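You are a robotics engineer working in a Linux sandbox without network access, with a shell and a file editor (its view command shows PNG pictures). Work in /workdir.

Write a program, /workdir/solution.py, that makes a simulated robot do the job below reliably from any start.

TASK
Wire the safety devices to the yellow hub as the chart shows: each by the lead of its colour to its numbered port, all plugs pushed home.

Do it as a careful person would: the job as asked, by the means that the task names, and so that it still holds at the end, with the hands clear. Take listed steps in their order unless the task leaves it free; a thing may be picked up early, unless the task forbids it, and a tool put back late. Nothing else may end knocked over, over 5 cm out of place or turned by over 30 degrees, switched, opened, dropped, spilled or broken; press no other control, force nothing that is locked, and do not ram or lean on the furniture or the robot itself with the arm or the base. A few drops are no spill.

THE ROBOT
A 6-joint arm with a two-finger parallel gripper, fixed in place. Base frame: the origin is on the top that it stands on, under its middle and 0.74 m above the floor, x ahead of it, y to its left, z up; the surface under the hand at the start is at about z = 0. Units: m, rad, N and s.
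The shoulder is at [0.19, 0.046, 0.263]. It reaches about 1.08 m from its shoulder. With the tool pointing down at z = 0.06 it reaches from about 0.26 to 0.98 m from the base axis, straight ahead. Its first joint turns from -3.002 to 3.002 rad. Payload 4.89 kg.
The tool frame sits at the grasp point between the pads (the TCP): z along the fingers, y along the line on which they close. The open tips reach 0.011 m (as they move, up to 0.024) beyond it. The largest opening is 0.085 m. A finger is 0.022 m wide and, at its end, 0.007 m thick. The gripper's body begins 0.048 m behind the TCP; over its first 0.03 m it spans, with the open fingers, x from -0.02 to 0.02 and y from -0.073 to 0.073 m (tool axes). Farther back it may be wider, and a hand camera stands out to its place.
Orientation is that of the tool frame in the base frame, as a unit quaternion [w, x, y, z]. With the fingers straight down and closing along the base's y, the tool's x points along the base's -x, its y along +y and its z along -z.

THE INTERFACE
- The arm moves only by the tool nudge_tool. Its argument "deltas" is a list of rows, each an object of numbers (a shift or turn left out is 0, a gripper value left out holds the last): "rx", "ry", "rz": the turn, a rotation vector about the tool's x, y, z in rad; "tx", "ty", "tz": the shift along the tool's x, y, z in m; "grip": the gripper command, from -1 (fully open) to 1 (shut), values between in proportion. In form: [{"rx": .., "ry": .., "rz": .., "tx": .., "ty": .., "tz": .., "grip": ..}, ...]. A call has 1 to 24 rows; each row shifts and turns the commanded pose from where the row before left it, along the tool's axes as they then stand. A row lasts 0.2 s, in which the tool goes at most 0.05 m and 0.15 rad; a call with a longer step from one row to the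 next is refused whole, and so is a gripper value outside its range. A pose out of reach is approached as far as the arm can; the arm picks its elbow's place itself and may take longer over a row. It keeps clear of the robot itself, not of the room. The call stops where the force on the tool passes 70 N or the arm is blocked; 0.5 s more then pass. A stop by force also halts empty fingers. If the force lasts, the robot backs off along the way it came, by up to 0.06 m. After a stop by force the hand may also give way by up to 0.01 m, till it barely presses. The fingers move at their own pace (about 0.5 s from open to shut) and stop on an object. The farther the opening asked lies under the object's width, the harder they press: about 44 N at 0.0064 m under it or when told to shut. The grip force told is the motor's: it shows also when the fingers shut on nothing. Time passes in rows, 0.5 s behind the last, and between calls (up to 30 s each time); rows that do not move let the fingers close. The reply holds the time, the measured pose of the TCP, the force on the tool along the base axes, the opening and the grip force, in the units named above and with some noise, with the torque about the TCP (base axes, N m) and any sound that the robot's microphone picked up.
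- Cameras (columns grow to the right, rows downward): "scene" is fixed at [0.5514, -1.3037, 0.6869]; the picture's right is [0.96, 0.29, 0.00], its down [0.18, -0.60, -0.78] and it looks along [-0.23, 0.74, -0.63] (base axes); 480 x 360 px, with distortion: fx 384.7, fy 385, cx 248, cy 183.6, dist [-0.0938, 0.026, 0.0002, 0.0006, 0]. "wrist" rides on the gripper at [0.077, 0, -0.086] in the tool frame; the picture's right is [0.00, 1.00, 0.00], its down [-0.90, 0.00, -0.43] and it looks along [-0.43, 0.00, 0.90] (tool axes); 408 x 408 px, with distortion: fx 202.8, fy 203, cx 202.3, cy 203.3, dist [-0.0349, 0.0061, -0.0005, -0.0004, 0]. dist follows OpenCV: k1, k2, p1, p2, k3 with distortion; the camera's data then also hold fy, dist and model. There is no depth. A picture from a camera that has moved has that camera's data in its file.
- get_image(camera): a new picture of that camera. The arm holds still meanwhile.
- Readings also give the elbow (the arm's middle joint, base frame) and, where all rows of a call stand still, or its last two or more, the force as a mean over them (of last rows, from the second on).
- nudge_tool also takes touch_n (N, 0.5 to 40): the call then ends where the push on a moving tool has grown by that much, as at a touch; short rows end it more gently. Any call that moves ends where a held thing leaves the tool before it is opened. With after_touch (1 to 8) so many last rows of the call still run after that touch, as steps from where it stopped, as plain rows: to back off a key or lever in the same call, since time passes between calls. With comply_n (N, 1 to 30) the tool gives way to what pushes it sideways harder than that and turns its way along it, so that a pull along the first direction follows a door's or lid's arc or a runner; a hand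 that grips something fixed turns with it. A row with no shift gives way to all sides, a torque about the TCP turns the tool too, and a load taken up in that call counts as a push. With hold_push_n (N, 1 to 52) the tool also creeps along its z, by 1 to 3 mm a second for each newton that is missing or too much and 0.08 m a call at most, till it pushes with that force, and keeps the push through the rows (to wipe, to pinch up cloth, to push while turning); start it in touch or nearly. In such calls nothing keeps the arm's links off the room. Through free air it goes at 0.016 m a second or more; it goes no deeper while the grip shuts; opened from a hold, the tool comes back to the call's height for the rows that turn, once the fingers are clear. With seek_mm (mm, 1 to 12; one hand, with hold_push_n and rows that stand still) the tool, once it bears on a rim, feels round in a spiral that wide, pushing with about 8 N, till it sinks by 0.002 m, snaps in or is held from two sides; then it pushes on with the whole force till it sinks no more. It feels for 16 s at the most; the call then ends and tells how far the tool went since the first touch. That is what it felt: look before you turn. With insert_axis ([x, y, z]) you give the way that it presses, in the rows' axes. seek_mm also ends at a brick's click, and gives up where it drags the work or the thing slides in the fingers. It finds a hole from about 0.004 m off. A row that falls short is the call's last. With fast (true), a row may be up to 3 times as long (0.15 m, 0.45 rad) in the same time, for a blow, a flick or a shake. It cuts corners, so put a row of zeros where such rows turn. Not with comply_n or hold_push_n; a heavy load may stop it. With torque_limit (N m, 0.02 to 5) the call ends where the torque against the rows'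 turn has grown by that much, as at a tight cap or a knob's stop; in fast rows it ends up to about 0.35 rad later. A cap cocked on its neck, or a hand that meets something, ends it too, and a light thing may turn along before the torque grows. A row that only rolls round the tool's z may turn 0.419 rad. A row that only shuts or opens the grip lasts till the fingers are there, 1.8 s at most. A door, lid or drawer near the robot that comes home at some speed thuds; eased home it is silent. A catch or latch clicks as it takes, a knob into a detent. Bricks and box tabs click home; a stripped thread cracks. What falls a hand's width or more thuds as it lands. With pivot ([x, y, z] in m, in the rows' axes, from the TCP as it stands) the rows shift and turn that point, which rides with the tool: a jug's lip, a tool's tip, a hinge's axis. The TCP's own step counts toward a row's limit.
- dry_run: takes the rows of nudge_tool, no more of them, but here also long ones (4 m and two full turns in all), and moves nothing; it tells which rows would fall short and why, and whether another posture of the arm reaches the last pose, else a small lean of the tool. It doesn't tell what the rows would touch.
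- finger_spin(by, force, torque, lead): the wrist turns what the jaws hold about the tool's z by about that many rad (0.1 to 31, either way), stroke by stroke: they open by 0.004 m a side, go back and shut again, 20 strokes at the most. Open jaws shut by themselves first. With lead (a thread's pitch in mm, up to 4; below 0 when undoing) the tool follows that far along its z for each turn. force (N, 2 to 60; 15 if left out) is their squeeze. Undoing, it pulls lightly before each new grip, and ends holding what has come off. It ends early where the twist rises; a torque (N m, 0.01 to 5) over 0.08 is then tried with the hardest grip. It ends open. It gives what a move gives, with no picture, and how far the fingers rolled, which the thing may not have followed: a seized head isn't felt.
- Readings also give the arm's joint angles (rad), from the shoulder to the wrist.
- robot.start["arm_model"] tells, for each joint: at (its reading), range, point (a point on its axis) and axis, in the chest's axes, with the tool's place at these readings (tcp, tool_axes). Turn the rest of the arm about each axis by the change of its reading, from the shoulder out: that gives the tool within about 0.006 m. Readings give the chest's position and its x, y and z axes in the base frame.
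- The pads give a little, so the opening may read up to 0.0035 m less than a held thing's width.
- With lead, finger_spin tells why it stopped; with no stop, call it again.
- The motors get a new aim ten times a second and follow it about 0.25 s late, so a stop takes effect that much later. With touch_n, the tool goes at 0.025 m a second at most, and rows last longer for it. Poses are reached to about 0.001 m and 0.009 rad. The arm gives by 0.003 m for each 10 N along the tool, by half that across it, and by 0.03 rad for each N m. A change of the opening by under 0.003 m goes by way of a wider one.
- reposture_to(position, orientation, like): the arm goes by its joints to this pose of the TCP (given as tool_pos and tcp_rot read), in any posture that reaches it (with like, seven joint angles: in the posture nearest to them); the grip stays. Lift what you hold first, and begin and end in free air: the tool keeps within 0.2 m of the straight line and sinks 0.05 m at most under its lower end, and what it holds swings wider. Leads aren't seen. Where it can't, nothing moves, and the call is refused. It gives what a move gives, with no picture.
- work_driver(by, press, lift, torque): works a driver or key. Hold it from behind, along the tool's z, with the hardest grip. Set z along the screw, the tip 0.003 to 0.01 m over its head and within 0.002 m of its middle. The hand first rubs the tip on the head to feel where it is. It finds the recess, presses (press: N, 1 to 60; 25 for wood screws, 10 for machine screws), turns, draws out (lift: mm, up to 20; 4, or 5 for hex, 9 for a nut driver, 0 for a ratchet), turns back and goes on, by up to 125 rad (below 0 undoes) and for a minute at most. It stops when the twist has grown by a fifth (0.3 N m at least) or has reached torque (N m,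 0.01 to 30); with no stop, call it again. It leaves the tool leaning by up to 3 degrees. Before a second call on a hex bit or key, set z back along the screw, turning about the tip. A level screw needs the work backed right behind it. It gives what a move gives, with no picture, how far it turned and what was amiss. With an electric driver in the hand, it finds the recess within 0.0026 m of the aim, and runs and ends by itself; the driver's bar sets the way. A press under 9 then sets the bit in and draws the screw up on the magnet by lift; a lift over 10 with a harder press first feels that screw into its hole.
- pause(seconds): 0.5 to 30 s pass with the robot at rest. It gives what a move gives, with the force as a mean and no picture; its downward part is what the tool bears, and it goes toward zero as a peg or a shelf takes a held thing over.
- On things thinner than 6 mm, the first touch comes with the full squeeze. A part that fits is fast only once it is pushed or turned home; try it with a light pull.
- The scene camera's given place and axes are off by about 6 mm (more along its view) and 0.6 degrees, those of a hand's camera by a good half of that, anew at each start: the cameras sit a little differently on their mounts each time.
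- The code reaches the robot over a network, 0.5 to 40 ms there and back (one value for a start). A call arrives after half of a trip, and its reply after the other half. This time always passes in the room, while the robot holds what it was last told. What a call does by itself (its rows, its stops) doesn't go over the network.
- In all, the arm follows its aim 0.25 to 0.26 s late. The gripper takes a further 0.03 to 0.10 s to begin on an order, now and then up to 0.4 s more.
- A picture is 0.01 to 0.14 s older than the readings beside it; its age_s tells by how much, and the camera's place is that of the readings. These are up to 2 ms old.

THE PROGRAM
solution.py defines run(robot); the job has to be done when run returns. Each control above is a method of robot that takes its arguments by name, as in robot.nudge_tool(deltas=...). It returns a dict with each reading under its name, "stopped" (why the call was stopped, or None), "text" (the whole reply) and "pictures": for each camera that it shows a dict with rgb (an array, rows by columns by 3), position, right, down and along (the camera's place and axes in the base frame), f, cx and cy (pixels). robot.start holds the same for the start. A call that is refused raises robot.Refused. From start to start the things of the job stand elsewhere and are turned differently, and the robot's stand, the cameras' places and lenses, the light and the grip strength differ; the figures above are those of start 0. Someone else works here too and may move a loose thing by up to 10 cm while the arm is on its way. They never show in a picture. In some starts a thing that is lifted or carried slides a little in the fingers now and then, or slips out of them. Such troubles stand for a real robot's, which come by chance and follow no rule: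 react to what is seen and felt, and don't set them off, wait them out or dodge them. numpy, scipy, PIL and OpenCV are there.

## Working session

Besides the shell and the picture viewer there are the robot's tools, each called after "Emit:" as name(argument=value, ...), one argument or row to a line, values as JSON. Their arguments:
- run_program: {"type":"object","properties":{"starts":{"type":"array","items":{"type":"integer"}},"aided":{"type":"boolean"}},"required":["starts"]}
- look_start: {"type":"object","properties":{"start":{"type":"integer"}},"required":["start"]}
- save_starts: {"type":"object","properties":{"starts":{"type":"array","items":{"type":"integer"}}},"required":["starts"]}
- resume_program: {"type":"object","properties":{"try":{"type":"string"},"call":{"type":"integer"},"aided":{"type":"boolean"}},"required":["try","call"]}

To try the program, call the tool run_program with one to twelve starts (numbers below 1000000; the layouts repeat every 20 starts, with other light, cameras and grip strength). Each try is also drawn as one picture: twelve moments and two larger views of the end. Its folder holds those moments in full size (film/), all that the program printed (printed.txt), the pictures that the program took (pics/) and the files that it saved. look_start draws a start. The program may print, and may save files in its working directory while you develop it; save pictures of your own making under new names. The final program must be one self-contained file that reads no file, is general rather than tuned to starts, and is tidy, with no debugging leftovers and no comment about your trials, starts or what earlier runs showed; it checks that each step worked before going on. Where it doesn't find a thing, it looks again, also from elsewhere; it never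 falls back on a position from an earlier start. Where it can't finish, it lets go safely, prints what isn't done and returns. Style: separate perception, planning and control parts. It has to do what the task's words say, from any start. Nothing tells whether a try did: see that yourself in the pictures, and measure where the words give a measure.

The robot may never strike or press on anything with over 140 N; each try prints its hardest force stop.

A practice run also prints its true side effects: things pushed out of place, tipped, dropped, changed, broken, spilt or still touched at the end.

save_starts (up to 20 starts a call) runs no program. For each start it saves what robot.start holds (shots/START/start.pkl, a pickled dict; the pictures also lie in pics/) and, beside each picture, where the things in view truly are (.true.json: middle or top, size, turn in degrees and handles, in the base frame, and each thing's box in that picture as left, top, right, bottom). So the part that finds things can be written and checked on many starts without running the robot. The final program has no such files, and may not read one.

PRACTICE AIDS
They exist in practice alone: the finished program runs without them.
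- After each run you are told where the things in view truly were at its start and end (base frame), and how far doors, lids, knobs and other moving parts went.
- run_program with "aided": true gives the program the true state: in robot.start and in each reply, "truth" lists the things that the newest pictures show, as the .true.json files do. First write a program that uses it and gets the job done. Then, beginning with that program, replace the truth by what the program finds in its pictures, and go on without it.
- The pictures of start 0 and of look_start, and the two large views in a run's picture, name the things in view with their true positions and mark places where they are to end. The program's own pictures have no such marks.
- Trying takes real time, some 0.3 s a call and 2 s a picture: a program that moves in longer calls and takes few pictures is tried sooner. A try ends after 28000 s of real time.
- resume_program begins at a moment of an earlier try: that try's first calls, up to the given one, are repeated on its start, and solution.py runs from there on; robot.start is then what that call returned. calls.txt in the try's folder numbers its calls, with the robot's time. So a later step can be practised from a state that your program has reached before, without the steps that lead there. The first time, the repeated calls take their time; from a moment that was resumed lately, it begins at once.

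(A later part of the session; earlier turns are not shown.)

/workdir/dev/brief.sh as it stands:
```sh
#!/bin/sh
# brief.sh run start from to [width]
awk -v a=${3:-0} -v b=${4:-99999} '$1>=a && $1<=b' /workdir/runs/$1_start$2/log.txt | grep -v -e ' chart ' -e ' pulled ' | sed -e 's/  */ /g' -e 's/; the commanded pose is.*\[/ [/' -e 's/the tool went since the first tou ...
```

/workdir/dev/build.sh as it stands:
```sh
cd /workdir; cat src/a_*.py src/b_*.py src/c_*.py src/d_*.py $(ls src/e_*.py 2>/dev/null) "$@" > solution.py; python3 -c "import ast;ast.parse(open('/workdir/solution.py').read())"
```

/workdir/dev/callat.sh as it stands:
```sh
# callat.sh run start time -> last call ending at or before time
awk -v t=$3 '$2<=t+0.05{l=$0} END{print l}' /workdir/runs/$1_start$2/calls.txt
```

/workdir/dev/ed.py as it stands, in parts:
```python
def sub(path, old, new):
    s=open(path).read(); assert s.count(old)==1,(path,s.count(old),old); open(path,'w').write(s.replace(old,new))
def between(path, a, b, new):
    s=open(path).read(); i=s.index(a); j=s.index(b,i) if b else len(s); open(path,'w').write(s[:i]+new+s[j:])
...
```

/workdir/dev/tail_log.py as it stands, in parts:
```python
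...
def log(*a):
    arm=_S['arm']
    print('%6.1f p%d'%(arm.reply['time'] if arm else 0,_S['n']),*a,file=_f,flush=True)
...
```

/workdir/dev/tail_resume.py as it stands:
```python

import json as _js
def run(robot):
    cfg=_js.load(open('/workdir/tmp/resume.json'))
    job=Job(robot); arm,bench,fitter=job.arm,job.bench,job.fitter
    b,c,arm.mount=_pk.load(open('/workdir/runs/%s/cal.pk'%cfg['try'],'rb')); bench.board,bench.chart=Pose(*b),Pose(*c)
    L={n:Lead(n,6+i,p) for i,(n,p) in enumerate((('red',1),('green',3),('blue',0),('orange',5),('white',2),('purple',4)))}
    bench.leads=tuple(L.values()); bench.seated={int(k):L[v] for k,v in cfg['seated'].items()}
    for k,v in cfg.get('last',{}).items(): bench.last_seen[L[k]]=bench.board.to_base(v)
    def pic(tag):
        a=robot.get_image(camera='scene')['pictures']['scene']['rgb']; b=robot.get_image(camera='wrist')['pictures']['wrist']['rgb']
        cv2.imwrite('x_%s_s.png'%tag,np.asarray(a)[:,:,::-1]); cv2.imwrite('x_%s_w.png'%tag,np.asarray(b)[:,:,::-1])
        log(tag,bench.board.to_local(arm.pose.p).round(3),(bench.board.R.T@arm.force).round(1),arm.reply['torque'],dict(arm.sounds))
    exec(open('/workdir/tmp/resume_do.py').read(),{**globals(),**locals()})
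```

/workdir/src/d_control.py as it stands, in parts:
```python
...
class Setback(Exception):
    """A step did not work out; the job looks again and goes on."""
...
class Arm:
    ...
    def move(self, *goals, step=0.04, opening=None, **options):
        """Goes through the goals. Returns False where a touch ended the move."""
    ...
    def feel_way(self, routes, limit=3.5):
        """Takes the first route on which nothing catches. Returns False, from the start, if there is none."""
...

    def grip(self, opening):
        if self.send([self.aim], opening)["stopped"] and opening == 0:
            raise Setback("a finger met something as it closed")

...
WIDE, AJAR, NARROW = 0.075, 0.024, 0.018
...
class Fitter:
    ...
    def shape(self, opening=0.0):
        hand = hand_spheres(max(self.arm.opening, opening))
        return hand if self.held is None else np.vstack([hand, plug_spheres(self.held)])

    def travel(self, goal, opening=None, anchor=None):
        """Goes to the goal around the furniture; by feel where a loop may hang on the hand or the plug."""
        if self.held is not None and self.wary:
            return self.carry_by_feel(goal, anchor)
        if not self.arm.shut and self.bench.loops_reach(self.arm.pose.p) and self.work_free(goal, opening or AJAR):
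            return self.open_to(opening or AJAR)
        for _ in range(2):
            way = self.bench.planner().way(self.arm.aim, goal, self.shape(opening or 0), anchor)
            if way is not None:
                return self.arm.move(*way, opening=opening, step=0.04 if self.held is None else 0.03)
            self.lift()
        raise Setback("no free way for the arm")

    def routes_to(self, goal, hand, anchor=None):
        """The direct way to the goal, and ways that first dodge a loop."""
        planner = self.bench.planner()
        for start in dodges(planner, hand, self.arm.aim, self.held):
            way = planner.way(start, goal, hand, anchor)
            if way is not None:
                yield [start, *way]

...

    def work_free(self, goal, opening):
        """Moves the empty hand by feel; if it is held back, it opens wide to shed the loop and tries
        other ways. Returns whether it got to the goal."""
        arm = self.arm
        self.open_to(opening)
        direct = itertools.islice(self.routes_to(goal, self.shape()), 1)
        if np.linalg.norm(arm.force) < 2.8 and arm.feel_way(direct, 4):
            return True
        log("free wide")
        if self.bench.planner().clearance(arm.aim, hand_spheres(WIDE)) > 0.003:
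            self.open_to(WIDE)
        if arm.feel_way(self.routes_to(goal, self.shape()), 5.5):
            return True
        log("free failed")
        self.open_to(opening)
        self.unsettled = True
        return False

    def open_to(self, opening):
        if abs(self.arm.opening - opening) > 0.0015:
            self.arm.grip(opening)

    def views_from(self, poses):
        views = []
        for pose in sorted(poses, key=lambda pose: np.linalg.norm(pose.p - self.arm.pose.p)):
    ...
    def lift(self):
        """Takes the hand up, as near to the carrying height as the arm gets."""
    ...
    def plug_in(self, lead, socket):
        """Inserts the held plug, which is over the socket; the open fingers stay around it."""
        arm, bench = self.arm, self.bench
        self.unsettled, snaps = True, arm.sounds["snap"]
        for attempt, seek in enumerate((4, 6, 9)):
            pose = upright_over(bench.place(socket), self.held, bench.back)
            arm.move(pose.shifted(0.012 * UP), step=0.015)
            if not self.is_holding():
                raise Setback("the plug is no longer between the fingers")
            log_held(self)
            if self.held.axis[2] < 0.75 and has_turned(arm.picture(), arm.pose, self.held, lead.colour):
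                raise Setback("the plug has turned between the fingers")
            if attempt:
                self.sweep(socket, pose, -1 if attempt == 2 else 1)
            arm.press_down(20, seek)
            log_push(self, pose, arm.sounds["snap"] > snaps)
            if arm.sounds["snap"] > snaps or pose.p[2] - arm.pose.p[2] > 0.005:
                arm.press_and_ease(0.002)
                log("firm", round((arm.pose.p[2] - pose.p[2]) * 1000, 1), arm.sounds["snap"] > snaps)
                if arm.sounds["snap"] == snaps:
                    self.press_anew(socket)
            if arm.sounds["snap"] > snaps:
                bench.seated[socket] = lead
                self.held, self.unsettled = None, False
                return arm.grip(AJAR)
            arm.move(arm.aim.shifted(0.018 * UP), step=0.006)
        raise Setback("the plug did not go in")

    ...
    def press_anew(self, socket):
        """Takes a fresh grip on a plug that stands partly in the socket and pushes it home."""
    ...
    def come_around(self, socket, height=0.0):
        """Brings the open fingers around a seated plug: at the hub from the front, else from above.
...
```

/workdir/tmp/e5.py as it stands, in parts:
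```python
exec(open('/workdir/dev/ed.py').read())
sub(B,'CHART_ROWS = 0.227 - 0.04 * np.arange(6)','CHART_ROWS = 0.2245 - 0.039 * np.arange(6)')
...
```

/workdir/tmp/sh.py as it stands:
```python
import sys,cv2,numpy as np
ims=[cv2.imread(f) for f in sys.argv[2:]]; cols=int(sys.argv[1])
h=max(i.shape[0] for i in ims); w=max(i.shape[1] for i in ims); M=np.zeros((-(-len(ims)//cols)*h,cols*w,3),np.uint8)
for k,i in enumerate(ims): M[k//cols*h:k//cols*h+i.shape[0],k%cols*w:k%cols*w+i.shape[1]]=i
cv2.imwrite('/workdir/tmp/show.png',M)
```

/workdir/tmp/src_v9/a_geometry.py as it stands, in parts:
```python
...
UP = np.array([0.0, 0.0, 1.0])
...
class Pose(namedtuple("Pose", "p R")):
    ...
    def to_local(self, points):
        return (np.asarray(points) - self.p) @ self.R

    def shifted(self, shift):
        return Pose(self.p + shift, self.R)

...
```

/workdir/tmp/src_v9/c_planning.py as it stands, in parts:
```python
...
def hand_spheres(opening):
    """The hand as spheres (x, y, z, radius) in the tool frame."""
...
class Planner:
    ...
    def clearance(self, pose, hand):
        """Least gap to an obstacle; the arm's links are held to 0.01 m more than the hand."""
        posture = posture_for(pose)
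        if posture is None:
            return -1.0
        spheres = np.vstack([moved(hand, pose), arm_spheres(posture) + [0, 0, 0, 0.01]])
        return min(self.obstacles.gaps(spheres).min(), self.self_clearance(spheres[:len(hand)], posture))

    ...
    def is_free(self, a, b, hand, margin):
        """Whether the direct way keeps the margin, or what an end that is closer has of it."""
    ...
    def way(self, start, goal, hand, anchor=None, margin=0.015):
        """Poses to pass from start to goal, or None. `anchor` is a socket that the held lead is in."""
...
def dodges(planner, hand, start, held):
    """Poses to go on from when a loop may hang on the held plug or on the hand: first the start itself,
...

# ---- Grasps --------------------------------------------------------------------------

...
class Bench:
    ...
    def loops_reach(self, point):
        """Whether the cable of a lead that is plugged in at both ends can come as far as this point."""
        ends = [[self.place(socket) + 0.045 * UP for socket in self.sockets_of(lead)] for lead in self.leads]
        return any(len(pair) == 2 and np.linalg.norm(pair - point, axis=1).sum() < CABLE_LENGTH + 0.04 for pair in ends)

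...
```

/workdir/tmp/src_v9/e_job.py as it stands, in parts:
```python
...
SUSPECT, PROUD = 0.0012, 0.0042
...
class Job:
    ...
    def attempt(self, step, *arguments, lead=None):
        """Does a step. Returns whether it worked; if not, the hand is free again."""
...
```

```bash
cd /workdir; for f in runs/035_* runs/037_*; do awk -v f=${f##*/} '/ pushed /{p=$0} / firm .*False/{fl=$0; n=1; next} n&&(/ anew /||/SETBACK/){sub(/the tool went since the first touch/,"",p); print f, substr(p,1,75), "|", substr(fl,13,20), "|", substr($0,13,50); n=0}' $f/log.txt; done | sed 's/  */ /g'
```

```text
035_start83 428.2 p69 pushed NO [ 2.3 -0.7 -8.7] 0.014 [': [0.0012, 0.0011, -0.0075]'] | irm -9.9 False | new -3.4
035_start88 374.5 p60 pushed NO [ 2.9 -0.5 -10.3] 0.0144 [': [0.0024, -0.0006, -0.00 | irm -10.4 False | new -5.4
035_start94 380.9 p60 pushed NO [ 3. -0.5 -10.9] 0.0143 [': [0.0024, 0.0028, -0.009 | irm -12.4 False | new -1.9
035_start94 553.0 p81 pushed NO [ 3.3 -0.1 -8.9] 0.0141 [': [0.0023, 0.0021, -0.0076]' | irm -8.8 False | new -5.6
035_start97 363.3 p56 pushed NO [ -0.5 -0.7 -10.2] 0.0143 [': [0.0005, -0.0003, -0.00 | irm -11.1 False | new -4.9
035_start98 814.7 p117 pushed NO [ 2.4 0. -8.3] 0.0148 [': [0.0025, -0.0006, -0.0074 | firm -9.5 False | anew -3.2
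035_start99 156.8 p30 pushed NO [-0.6 0.2 -8.5] 0.0141 [': [-0.0003, -0.0001, -0.0066 | irm -9.0 False | new -3.9
035_start99 421.3 p62 pushed NO [-0.7 0.3 -5.4] 0.0139 [': [-0.0001, 0.0016, -0.0081] | irm -5.3 False | new -1.5
035_start99 480.9 p64 pushed NO [ 1.2 0.7 -9.5] 0.014 [': [0.0013, 0.0003, -0.0019]'] | irm -9.3 False | ETBACK the seated plug was not gripped 0.0002
037_start102 374.3 p60 pushed NO [ 5.9 0.2 -9.7] 0.0143 [': [0.0061, 0.0005, -0.0093]' | irm -9.8 False | new -7.2
037_start110 331.7 p53 pushed NO [ 3.7 -0.5 -10.4] 0.0141 [': [0.0045, -0.0001, -0.00 | irm -11.1 False | new -3.1
037_start110 407.7 p60 pushed NO [ 5.1 0.2 -6.5] 0.0146 [': [0.005, -0.0006, -0.0074]' | irm -6.6 False | new -5.1
037_start111 449.8 p62 pushed NO [ 5.5 -1.2 -6.3] 0.0143 [': [0.0045, 0.0035, -0.0039]' | irm -10.7 False | ETBACK the seated plug was not gripped 0.0038
037_start115 297.5 p57 pushed NO [-0.5 -0.4 -7.8] 0.0144 [': [-0.0006, -0.0001, -0.0071 | irm -7.8 False | new -6.3
037_start115 463.9 p70 pushed NO [ 3.2 -0.6 -10.7] 0.0148 [': [0.003, 0.0005, -0.0132 | irm -11.1 False | new -4.5
037_start116 610.5 p91 pushed NO [ 17.9 -3.2 -12.9] 0.0142 [': [0.0119, -0.0026, -0.03 | irm -12.9 False | new 0.0
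037_start118 314.5 p53 pushed NO [ 0.5 0. -7.6] 0.0145 [': [0.0002, -0.0005, -0.0109] | irm -8.1 False | new -4.8
037_start118 362.6 p54 pushed NO [ 1.9 -0.8 -13.9] 0.0143 [': [0.0017, 0.0001, -0.006 | irm -14.0 False | new -4.7
037_start118 416.0 p55 pushed NO [ -0.4 -1. -13.8] 0.014 [': [-0.0004, -0.0002, -0.00 | irm -14.3 False | new -5.8
037_start118 526.7 p65 pushed NO [ 2.2 -0.3 -12.1] 0.014 [': [0.0017, -0.0003, -0.005 | irm -12.2 False | new -3.5
037_start118 616.2 p78 pushed NO [ 2.6 -0.3 -8.8] 0.0152 [': [0.0013, -0.0001, -0.0061] | irm -9.1 False | new -5.9
```

```bash
cd /workdir; cat dev/ed.py; cat tmp/resume.json; echo; for a in "037 111 449.8" "035 99 480.9" "037 116 610.5" "037 110 407.7" "035 99 421.3" "037 118 362.6"; do set -- $a; t=$(awk -v t=$3 '$1>t && / firm /{print $1; exit}' runs/$1_start$2/log.txt); echo $a $t; sh dev/callat.sh $1 $2 $t | cut -c1-100; done; sh dev/brief.sh 037 111 425 470 150
```

```text
def sub(path, old, new):
    s=open(path).read(); assert s.count(old)==1,(path,s.count(old),old); open(path,'w').write(s.replace(old,new))
def between(path, a, b, new):
    s=open(path).read(); i=s.index(a); j=s.index(b,i) if b else len(s); open(path,'w').write(s[:i]+new+s[j:])
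A,B,C,D,E=['/workdir/src/'+n for n in ('a_geometry.py','b_perception.py','c_planning.py','d_control.py','e_job.py')]
{"try":"032_start74","seated":{"10":"white","2":"white","9":"orange","11":"purple","5":"orange","4":"purple","6":"red","8":"blue","7":"green","3":"green","0":"blue","1":"red"},"last":{},"lead":"red"}

037 111 449.8 453.8
241 453.8 s nudge_tool
035 99 480.9 484.5
257 484.5 s nudge_tool
037 116 610.5 614.3
336 614.3 s nudge_tool
037 110 407.7 411.1
224 411.1 s nudge_tool
035 99 421.3 424.7
237 424.7 s nudge_tool
037 118 362.6 366.7
203 366.7 s nudge_tool
 449.8 p62 * [-0.4, 3.1, 5.8]
 449.8 p62 pushed NO [ 5.5 -1.2 -6.3] 0.0143 [' [0.0045, 0.0035, -0.0039]']
 452.1 p62 * [0.7, 6.9, 13.9]
 453.8 p62 ease -5.3 [ 0.7 6.9 13.9] 0.9 [-0.9 1.5 3.9]
 453.8 p62 firm -10.7 False
 457.4 p62 SETBACK the seated plug was not gripped 0.0038
```

```bash
cd /workdir; cat > tmp/resume_do.py <<'EOF'
start=arm.pose
pic('a')
for side in (-1,1):
    free=arm.move(start.shifted(side*0.003*start.R[:,1]), step=0.001, touch_n=5)
    print(side, free, (start.to_local(arm.pose.p)*1000).round(1), (start.R.T@arm.force).round(1))
    arm.move(start, step=0.002)
print('back',(start.to_local(arm.pose.p)*1000).round(1), (start.R.T@arm.force).round(1), arm.opening, dict(arm.sounds))
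pic('b')
EOF
echo '{"try":"037_start111","seated":{},"last":{},"lead":"red"}' > tmp/resume.json; sh dev/build.sh dev/tail_log.py dev/tail_resume.py
```

```text
(no output)
```

Emit:
resume_program(
  try="037_start111",
  call=241,
)

```text
start 111: the program ran to its end; ended at 459 s after 8 calls; force stops 0; side effects: sb purple lead b is still touched; sb green lead is still touched; picture: runs/038_start111/film.png
truly, at the start (base frame, m): red lead middle [0.799, -0.392, 0.003]; red plug middle [0.881, -0.321, 0.007], turned 122.0 degrees; red plug middle [0.858, -0.286, 0.007], turned 122.0 degrees; green lead middle [0.443, -0.045, 0.021]; green plug middle [0.538, 0.015, 0.007], turned 137.0 degrees; green plug middle [0.507, 0.043, 0.007], turned 137.0 degrees; blue lead middle [0.727, -0.315, 0.003]; blue plug middle [0.823, -0.253, 0.007], turned 122.0 degrees; blue plug middle [0.801, -0.217, 0.007], turned 122.0 degrees; orange lead middle [0.265, 0.118, 0.003]; orange plug middle [0.333, 0.216, 0.007], turned 155.0 degrees; orange plug middle [0.295, 0.234, 0.007], turned 155.0 degrees; white lead middle [0.68, -0.43, 0.003]; white plug middle [0.784, -0.37, 0.007], turned 130.0 degrees; white plug middle [0.757, -0.338, 0.007], turned 130.0 degrees; purple lead middle [0.287, -0.034, 0.003]
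truly, at the end (base frame, m): red lead middle [0.798, -0.392, 0.003]; red plug middle [0.881, -0.321, 0.007], turned 122.0 degrees; red plug middle [0.858, -0.286, 0.007], turned 123.0 degrees; green lead middle [0.552, -0.11, 0.049]; blue lead middle [0.726, -0.313, 0.003]; blue plug middle [0.822, -0.252, 0.007], turned 116.0 degrees; blue plug middle [0.801, -0.217, 0.007], turned 122.0 degrees; orange lead middle [0.43, -0.145, 0.144]; orange plug middle [0.464, -0.21, 0.055], turned 135.0 degrees; orange plug middle [0.496, -0.084, 0.055], turned -179.0 degrees; white lead middle [0.495, -0.202, 0.139]; white plug middle [0.417, -0.162, 0.055], turned 90.0 degrees; white plug middle [0.581, -0.168, 0.055], turned 135.0 degrees; purple lead middle [0.45, -0.101, 0.155]; purple plug middle [0.37, -0.115, 0.055], turned 150.0 degrees; purple plug middle [0.528, -0.11, 0.065], turned -139.0 degrees
-1 True [ 0.3 -3.   0.2] [4.6 1.5 0.2]
1 True [-0.3  1.6 -0.5] [ 3.8 -1.6 -1.9]
back [-0.1  0.5 -0.3] [ 4.5  1.7 -1.6] 0.0145 {}
```

Emit:
resume_program(
  try="037_start118",
  call=203,
)

```text
start 118: the program ran to its end; ended at 371 s after 8 calls; force stops 0; side effects: sb white lead a is still touched; sb white lead is still touched; picture: runs/039_start118/film.png
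truly, at the start (base frame, m): red lead middle [0.254, -0.957, 0.003]; red plug middle [0.373, -0.965, 0.007], turned 96.0 degrees; red plug middle [0.369, -0.924, 0.007], turned 96.0 degrees; green lead middle [0.084, -0.277, 0.003]; green plug middle [0.204, -0.274, 0.007], turned 101.0 degrees; green plug middle [0.196, -0.233, 0.007], turned 101.0 degrees; blue lead middle [0.137, -0.865, 0.003]; blue plug middle [0.255, -0.884, 0.007], turned 89.0 degrees; blue plug middle [0.255, -0.842, 0.007], turned 89.0 degrees; orange lead middle [0.155, -0.095, 0.003]; orange plug middle [0.274, -0.08, 0.007], turned 107.0 degrees; orange plug middle [0.261, -0.04, 0.007], turned 107.0 degrees; white lead middle [0.304, -0.744, 0.003]; white plug middle [0.422, -0.745, 0.007], turned 97.0 degrees; white plug middle [0.418, -0.703, 0.007], turned 97.0 degrees; purple lead middle [0.266, -0.158, 0.003]
truly, at the end (base frame, m): red lead middle [0.254, -0.957, 0.003]; red plug middle [0.373, -0.965, 0.007], turned 96.0 degrees; red plug middle [0.369, -0.924, 0.007], turned 96.0 degrees; green lead middle [0.084, -0.277, 0.003]; green plug middle [0.204, -0.274, 0.007], turned 101.0 degrees; green plug middle [0.196, -0.233, 0.007], turned 102.0 degrees; blue lead middle [0.137, -0.865, 0.003]; blue plug middle [0.255, -0.884, 0.007], turned 89.0 degrees; blue plug middle [0.255, -0.842, 0.007], turned 89.0 degrees; orange lead middle [0.175, -0.382, 0.066]; orange plug middle [0.287, -0.266, 0.011], turned 3.0 degrees; orange plug middle [0.179, -0.476, 0.055], turned 93.0 degrees; white lead middle [0.205, -0.493, 0.142]; white plug middle [0.179, -0.409, 0.059], turned 44.0 degrees; white plug middle [0.291, -0.529, 0.055], turned 89.0 degrees; purple lead middle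 [0.173, -0.39, 0.064]
-1 False [ 0.  -0.2 -0.1] [ 0.1  0.3 -0.4]
1 False [-0.1  0.4 -0.1] [-0.4 -0.6 -0.7]
back [ 0.1 -0.2 -0.2] [ 0.1 -1.1 -0.3] 0.0139 {}
```

Emit:
resume_program(
  try="035_start99",
  call=257,
)

```text
start 99: the program ran to its end; ended at 489 s after 8 calls; force stops 0; side effects: sb purple lead b is still touched; sb green lead b is still touched; sb green lead is still touched; picture: runs/040_start99/film.png
truly, at the start (base frame, m): red lead middle [0.087, -0.908, 0.003]; red plug middle [0.181, -0.982, 0.007], turned 62.0 degrees; red plug middle [0.2, -0.944, 0.007], turned 62.0 degrees; green lead middle [0.293, -0.212, 0.009]; green plug middle [0.404, -0.254, 0.007], turned 78.0 degrees; green plug middle [0.413, -0.213, 0.007], turned 78.0 degrees; blue lead middle [0.11, -0.815, 0.003]; blue plug middle [0.215, -0.872, 0.007], turned 72.0 degrees; blue plug middle [0.229, -0.832, 0.007], turned 72.0 degrees; orange lead middle [0.27, -0.116, 0.003]; orange plug middle [0.39, -0.109, 0.007], turned 103.0 degrees; orange plug middle [0.38, -0.068, 0.007], turned 103.0 degrees; white lead middle [0.264, -0.716, 0.009]; white plug middle [0.38, -0.699, 0.007], turned 105.0 degrees; white plug middle [0.374, -0.666, 0.008], turned 104.0 degrees; purple lead middle [0.218, -0.207, 0.003]
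truly, at the end (base frame, m): red lead middle [0.087, -0.908, 0.003]; red plug middle [0.181, -0.982, 0.007], turned 62.0 degrees; red plug middle [0.2, -0.944, 0.007], turned 62.0 degrees; green lead middle [0.276, -0.424, 0.067]; green plug middle [0.327, -0.463, 0.047], turned 10.0 degrees; blue lead middle [0.11, -0.815, 0.003]; blue plug middle [0.215, -0.872, 0.007], turned 72.0 degrees; blue plug middle [0.229, -0.832, 0.007], turned 72.0 degrees; orange lead middle [0.207, -0.414, 0.153]; orange plug middle [0.18, -0.476, 0.055], turned 91.0 degrees; orange plug middle [0.292, -0.41, 0.055], turned 125.0 degrees; white lead middle [0.208, -0.497, 0.136]; white plug middle [0.18, -0.41, 0.055], turned 45.0 degrees; white plug middle [0.292, -0.53, 0.055], turned 89.0 degrees; purple lead middle [0.233, -0.383, 0.16]; purple plug middle [0.18, -0.343, 0.055], turned 91.0 degrees
-1 False [ 0.2 -0.3  0.1] [1.6 0.7 0.6]
1 False [0.  0.2 0.3] [ 1.4 -1.   0.4]
back [ 0.1  0.2 -0. ] [ 0.9 -1.8  3. ] 0.0144 {}
```

Emit:
resume_program(
  try="037_start110",
  call=224,
)

```text
start 110: the program ran to its end; ended at 416 s after 8 calls; force stops 0; side effects: sb purple lead a is still touched; picture: runs/041_start110/film.png
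truly, at the start (base frame, m): red lead middle [0.196, -0.983, 0.003]; red plug middle [0.315, -0.988, 0.007], turned 98.0 degrees; red plug middle [0.31, -0.946, 0.007], turned 98.0 degrees; green lead middle [0.288, -0.335, 0.015]; green plug middle [0.402, -0.344, 0.007], turned 126.0 degrees; green plug middle [0.378, -0.311, 0.007], turned 127.0 degrees; blue lead middle [0.308, -0.786, 0.003]; blue plug middle [0.414, -0.736, 0.007], turned 119.0 degrees; blue plug middle [0.394, -0.699, 0.007], turned 119.0 degrees; orange lead middle [0.267, -0.097, 0.003]; orange plug middle [0.387, -0.096, 0.007], turned 101.0 degrees; orange plug middle [0.379, -0.055, 0.007], turned 101.0 degrees; white lead middle [0.125, -0.765, 0.003]; white plug middle [0.229, -0.794, 0.007], turned 80.0 degrees; white plug middle [0.236, -0.753, 0.007], turned 80.0 degrees; purple lead middle [0.248, -0.191, 0.003]
truly, at the end (base frame, m): red lead middle [0.196, -0.983, 0.003]; red plug middle [0.315, -0.988, 0.007], turned 98.0 degrees; red plug middle [0.31, -0.946, 0.007], turned 98.0 degrees; green lead middle [0.288, -0.334, 0.014]; green plug middle [0.402, -0.344, 0.007], turned 126.0 degrees; green plug middle [0.382, -0.315, 0.007], turned 121.0 degrees; blue lead middle [0.309, -0.786, 0.003]; blue plug middle [0.414, -0.736, 0.007], turned 119.0 degrees; blue plug middle [0.394, -0.699, 0.007], turned 119.0 degrees; orange lead middle [0.196, -0.452, 0.095]; orange plug middle [0.292, -0.41, 0.055], turned 1.0 degrees; orange plug middle [0.18, -0.476, 0.055], turned 90.0 degrees; white lead middle [0.206, -0.462, 0.122]; white plug middle [0.18, -0.41, 0.055], turned 85.0 degrees; white plug middle [0.292, -0.53, 0.055], turned 90.0 degrees; purple lead middle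 [0.196, -0.424, 0.09]
-1 False [ 0.  -0.1  0.1] [0.7 1.5 0.5]
1 False [0.1 0.1 0.1] [ 0.4 -0.9  1.1]
back [0.1 0.1 0.1] [ 0.3 -0.6  0.5] 0.0144 {}
```

```bash
cd /workdir; cat > tmp/e1.py <<'EOF'
exec(open('/workdir/dev/ed.py').read())
sub(D,'''        if not self.arm.shut and self.bench.loops_reach(self.arm.pose.p) and self.work_free(goal, opening or AJAR):
            return self.open_to(opening or AJAR)
        for _ in range(2):''','''        if not self.arm.shut and self.bench.loops_reach(self.arm.pose.p):
            self.work_free(goal, opening or AJAR)
            return self.open_to(opening or AJAR)
        for _ in range(2):''')
between(D,'''    def work_free(self, goal, opening):''','''    def open_to(''','''    def work_free(self, goal, opening):
        """Moves the empty hand by feel. If it is held back, it opens wide to shed the loop and tries
        other ways; at last it rises, which draws a plug of the loop straight out if need be."""
        arm = self.arm
        self.open_to(opening)
        if self.bench.planner().way(arm.aim, goal, self.shape()) is None:
            self.lift()
        direct = itertools.islice(self.routes_to(goal, self.shape()), 1)
        if np.linalg.norm(arm.force) < 2.8 and arm.feel_way(direct, 4):
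            return
        log("free wide")
        if self.bench.planner().clearance(arm.aim, hand_spheres(WIDE)) > 0.003:
            self.open_to(WIDE)
        if arm.feel_way(self.routes_to(goal, self.shape()), 5.5):
            return
        log("free failed")
        self.unsettled = True
        for limit in (18, 35):
            if arm.feel_way(self.routes_to(goal, self.shape(), by=rises), limit):
                return
            self.open_to(opening)
        raise Setback("a lead holds the hand back")

''')
sub(D,'''    def routes_to(self, goal, hand, anchor=None):
        """The direct way to the goal, and ways that first dodge a loop."""
        planner = self.bench.planner()
        for start in dodges(planner, hand, self.arm.aim, self.held):
''','''    def routes_to(self, goal, hand, anchor=None, upwards=False):
        """The direct way to the goal and ways that first dodge a loop, or else ways that first rise."""
        planner, here = self.bench.planner(), self.arm.aim
        for start in rises(planner, hand, here) if upwards else dodges(planner, hand, here, self.held):
''')
sub(D,'by=rises','upwards=True')
sub(C,'''# ---- Grasps ---''','''def rises(planner, hand, start):
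    """Poses to go on from when a loop stays on the hand: as high as the arm gets, then the start itself."""
    tops = (start.shifted((height - start.p[2]) * UP) for height in (0.34, 0.28, 0.22) if height > start.p[2] + 0.03)
    free = (top for top in tops if planner.clearance(top, hand) > 0.005 and planner.is_free(start, top, hand, 0.005))
    return [*itertools.islice(free, 1), start]


# ---- Grasps ---''')
sub(D,'''                if arm.sounds["snap"] == snaps:
                    self.press_anew(socket)''','''                if arm.sounds["snap"] == snaps and arm.is_hemmed_in():
                    self.press_anew(socket)''')
sub(D,'''    def grip(self, opening):''','''    def is_hemmed_in(self):
        """Whether what the fingers hold meets a wall to either side, as a pin in its socket does."""
        start, free = self.pose, False
        for side in (-1, 1):
            free = free or self.move(start.shifted(side * 0.003 * start.R[:, 1]), step=0.001, touch_n=5)
            self.move(start, step=0.002)
        log("hemmed", not free)
        return not free

    def grip(self, opening):''')
EOF
python3 tmp/e1.py; sh dev/callat.sh 037 111 1262.9; sh dev/brief.sh 037 111 1040 1180 120 | grep -v '\* row' | tail -20
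```

```text
597 1262.9 s nudge_tool
1060.4 p133 hov purple | -60 112 30 y-14 s35 q0.87 last 0.85
1065.1 p133 touched [0.0001 0.001 0.0098] [2.1 1.5 3.2]
1065.1 p133 narrow
1068.5 p133 touched [ 0.0001 -0.0003 0.0123] [1.1 2. 2.8]
1068.5 p133 no slide
1068.5 p133 no slide
1068.5 p133 grasp 0.8 s75 r-16 m6.0 w29 off [ 0.1 -0.2 12.3] [1.1 2. 2.8]
1068.5 p133 SETBACK the fingers did not get around the plug 
1077.1 p133 == purple [11]
1087.7 p135 see purple 
1094.1 p137 see purple 
1103.2 p139 see purple 
1107.1 p141 see purple | -57 107 27 y-16 s34 q0.73 
1117.3 p143 see purple | -58 106 30 y-16 s30 q0.74 
1127.5 p145 see purple | -110 178 77 y-79 s40 q0.72 
1152.6 p147 see purple | -57 108 28 y-14 s33 q0.77 
1163.2 p148 hov purple | -57 107 29 y-11 s32 q0.74 last 0.65
1168.0 p148 grasp 1.1 s55 r-0 m11.0 w29 off [-0.7 0.4 0.4] [0.7 0.4 0. ]
1170.7 p148 wary 6
1173.9 p148 caught 2 [ 1.1 -0.2 -2.7] [0.02, 0.01, -0.04]
```

```bash
cd /workdir; cat > tmp/e1.py <<'EOF'
exec(open('/workdir/dev/ed.py').read())
sub(D,'''        if self.bench.planner().way(arm.aim, goal, self.shape()) is None:
            self.lift()
        direct = itertools.islice(self.routes_to(goal, self.shape()), 1)
        if np.linalg.norm(arm.force) < 2.8 and arm.feel_way(direct, 4):
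            return
''','''        direct = next(self.routes_to(goal, self.shape()), None)
        if direct is None:
            self.lift()
        elif np.linalg.norm(arm.force) < 2.8 and arm.feel_way([direct], 4):
            return
''')
EOF
python3 tmp/e1.py
cat > tmp/resume_do.py <<'EOF'
pic('a')
job.attempt(fitter.let_go) if 0 else None
job.attempt(job.locate, L['red'])
pic('b')
job.attempt(job.settle, PROUD)
pic('c')
EOF
echo '{"try":"037_start111","seated":{"11":"purple","9":"orange","10":"white","2":"white","5":"orange","4":"purple"},"last":{"red":[0.1,-0.31,0.007]},"lead":"red"}' > tmp/resume.json; sh dev/build.sh dev/tail_log.py dev/tail_resume.py
```

```text
(no output)
```

Emit:
resume_program(
  try="037_start111",
  call=597,
)

```text
start 111: the program ran to its end; ended at 1301 s after 18 calls; force stops 0; side effects: none; picture: runs/042_start111/film.png
truly, at the start (base frame, m): red lead middle [0.799, -0.392, 0.003]; red plug middle [0.881, -0.321, 0.007], turned 122.0 degrees; red plug middle [0.858, -0.286, 0.007], turned 122.0 degrees; green lead middle [0.443, -0.045, 0.021]; green plug middle [0.538, 0.015, 0.007], turned 137.0 degrees; green plug middle [0.507, 0.043, 0.007], turned 137.0 degrees; blue lead middle [0.727, -0.315, 0.003]; blue plug middle [0.823, -0.253, 0.007], turned 122.0 degrees; blue plug middle [0.801, -0.217, 0.007], turned 122.0 degrees; orange lead middle [0.265, 0.118, 0.003]; orange plug middle [0.333, 0.216, 0.007], turned 155.0 degrees; orange plug middle [0.295, 0.234, 0.007], turned 155.0 degrees; white lead middle [0.68, -0.43, 0.003]; white plug middle [0.784, -0.37, 0.007], turned 130.0 degrees; white plug middle [0.757, -0.338, 0.007], turned 130.0 degrees; purple lead middle [0.287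, -0.034, 0.003]
truly, at the end (base frame, m): red lead middle [0.798, -0.392, 0.003]; red plug middle [0.881, -0.321, 0.007], turned 122.0 degrees; red plug middle [0.858, -0.286, 0.007], turned 123.0 degrees; green lead middle [0.545, -0.112, 0.041]; green plug middle [0.515, -0.012, 0.008], turned -162.0 degrees; green plug middle [0.573, -0.02, 0.01], turned 156.0 degrees; blue lead middle [0.726, -0.313, 0.003]; blue plug middle [0.822, -0.252, 0.007], turned 116.0 degrees; blue plug middle [0.801, -0.217, 0.007], turned 122.0 degrees; orange lead middle [0.414, -0.147, 0.095]; orange plug middle [0.464, -0.209, 0.055], turned 135.0 degrees; orange plug middle [0.496, -0.083, 0.055], turned 179.0 degrees; white lead middle [0.487, -0.12, 0.135]; white plug middle [0.417, -0.161, 0.055], turned 90.0 degrees; white plug middle [0.581, -0.168, 0.055], turned 135.0 degrees; purple lead middle [0.338, -0.095, 0.118]
```

```bash
cd /workdir; sh dev/brief.sh 042 111 0 9999 150; python3 tmp/sh.py 3 runs/042_start111/x_a_w.png runs/042_start111/x_b_w.png runs/042_start111/x_c_w.png runs/042_start111/x_a_s.png runs/042_start111/x_b_s.png runs/042_start111/x_c_s.png
```

```text
1283.3 p0 a [0.104 0.079 0.392] [ 0. 0. -0.4] [0.0, 0.02, 0.02] {}
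1287.5 p2 see red | 98 -338 6 y-13 s0 q0.89 | 108 -297 7 y-13 s0 q0.89 
1287.5 p2 b [ 0.096 -0.366 0.218] [ 0.3 -0.1 0. ] [-0.01, 0.01, 0.01] {}
1300.8 p5 seat purple 11 True 0.78 1.0
1300.8 p5 seat orange 9 True 0.86 0.0
1300.8 p5 seat white 10 True 0.86 -1.5
1300.8 p5 seat white 2 True 0.82 -1.0
1300.8 p5 seat orange 5 True 0.88 0.0
1300.8 p5 seat purple 4 True 0.28 2.0
1300.8 p5 c [0.085 0.066 0.124] [ 0.4 -0.5 -0.4] [0.03, 0.0, -0.01] {}
```

View /workdir/tmp/show.png

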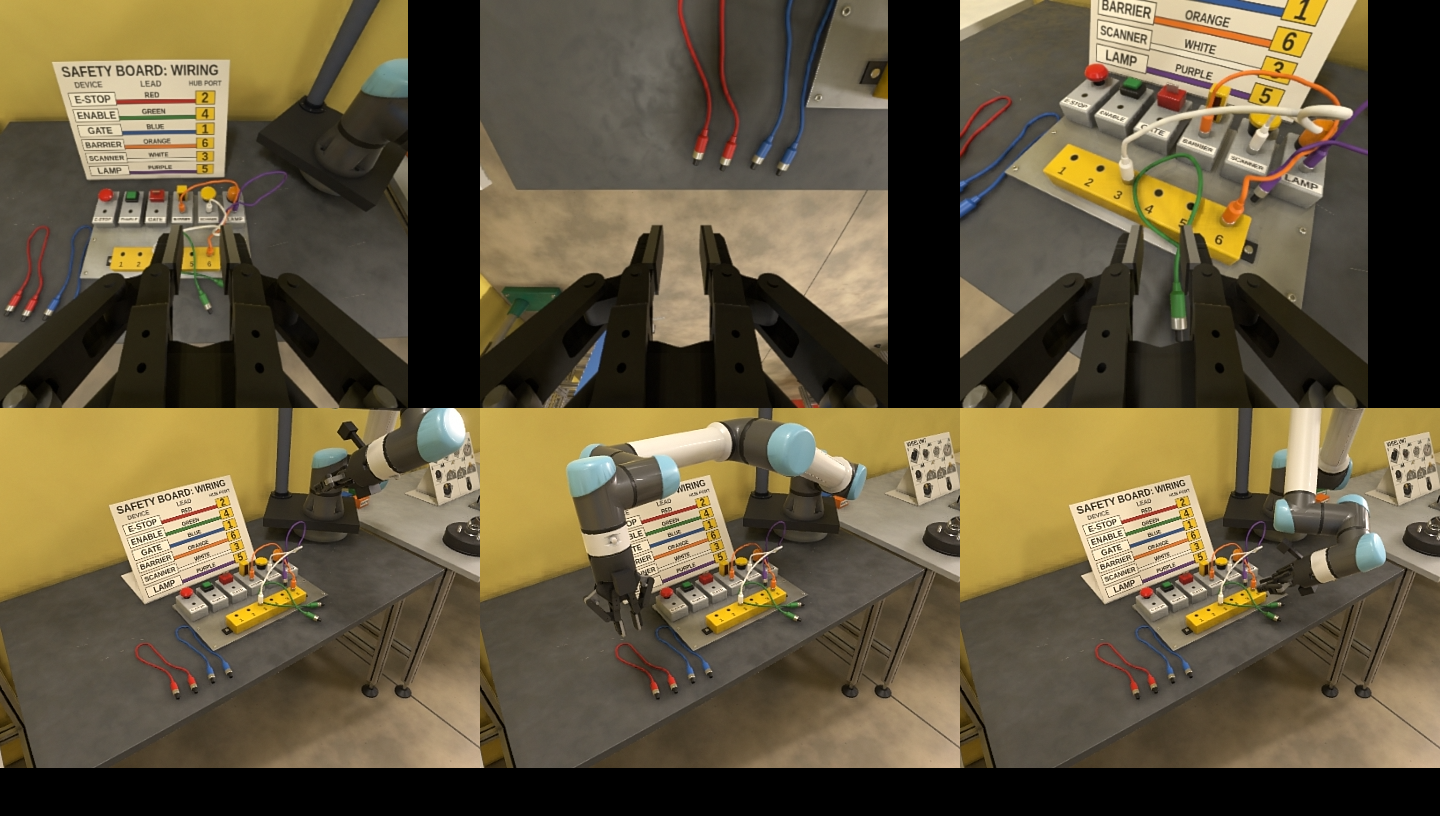

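```bash
cd /workdir; cat > tmp/resume_do.py <<'EOF'
fitter.come_around(5)
pic('a')
_fw=arm.feel_way
arm.feel_way=lambda routes,limit=3.5,_fw=_fw: False if limit<10 else _fw(routes,limit)
job.attempt(job.locate, L['red'])
pic('b')
print(fitter.unsettled, arm.opening)
EOF
sh dev/build.sh dev/tail_log.py dev/tail_resume.py
```

```text
(no output)
```

Emit:
resume_program(
  try="037_start111",
  call=597,
)

```text
start 111: the program ran to its end; ended at 1294 s after 8 calls; force stops 0; side effects: none; picture: runs/043_start111/film.png
truly, at the start (base frame, m): red lead middle [0.799, -0.392, 0.003]; red plug middle [0.881, -0.321, 0.007], turned 122.0 degrees; red plug middle [0.858, -0.286, 0.007], turned 122.0 degrees; green lead middle [0.443, -0.045, 0.021]; green plug middle [0.538, 0.015, 0.007], turned 137.0 degrees; green plug middle [0.507, 0.043, 0.007], turned 137.0 degrees; blue lead middle [0.727, -0.315, 0.003]; blue plug middle [0.823, -0.253, 0.007], turned 122.0 degrees; blue plug middle [0.801, -0.217, 0.007], turned 122.0 degrees; orange lead middle [0.265, 0.118, 0.003]; orange plug middle [0.333, 0.216, 0.007], turned 155.0 degrees; orange plug middle [0.295, 0.234, 0.007], turned 155.0 degrees; white lead middle [0.68, -0.43, 0.003]; white plug middle [0.784, -0.37, 0.007], turned 130.0 degrees; white plug middle [0.757, -0.338, 0.007], turned 130.0 degrees; purple lead middle [0.287, -0.034, 0.003]
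truly, at the end (base frame, m): red lead middle [0.798, -0.392, 0.003]; red plug middle [0.881, -0.321, 0.007], turned 122.0 degrees; red plug middle [0.858, -0.286, 0.007], turned 123.0 degrees; green lead middle [0.545, -0.112, 0.041]; green plug middle [0.515, -0.012, 0.008], turned -162.0 degrees; green plug middle [0.573, -0.02, 0.01], turned 156.0 degrees; blue lead middle [0.726, -0.313, 0.003]; blue plug middle [0.822, -0.252, 0.007], turned 116.0 degrees; blue plug middle [0.801, -0.217, 0.007], turned 122.0 degrees; orange lead middle [0.414, -0.147, 0.095]; orange plug middle [0.464, -0.209, 0.055], turned 135.0 degrees; orange plug middle [0.496, -0.083, 0.055], turned 179.0 degrees; white lead middle [0.487, -0.12, 0.135]; white plug middle [0.417, -0.161, 0.055], turned 90.0 degrees; white plug middle [0.581, -0.168, 0.055], turned 135.0 degrees; purple lead middle [0.338, -0.095, 0.118]
True 0.024
```

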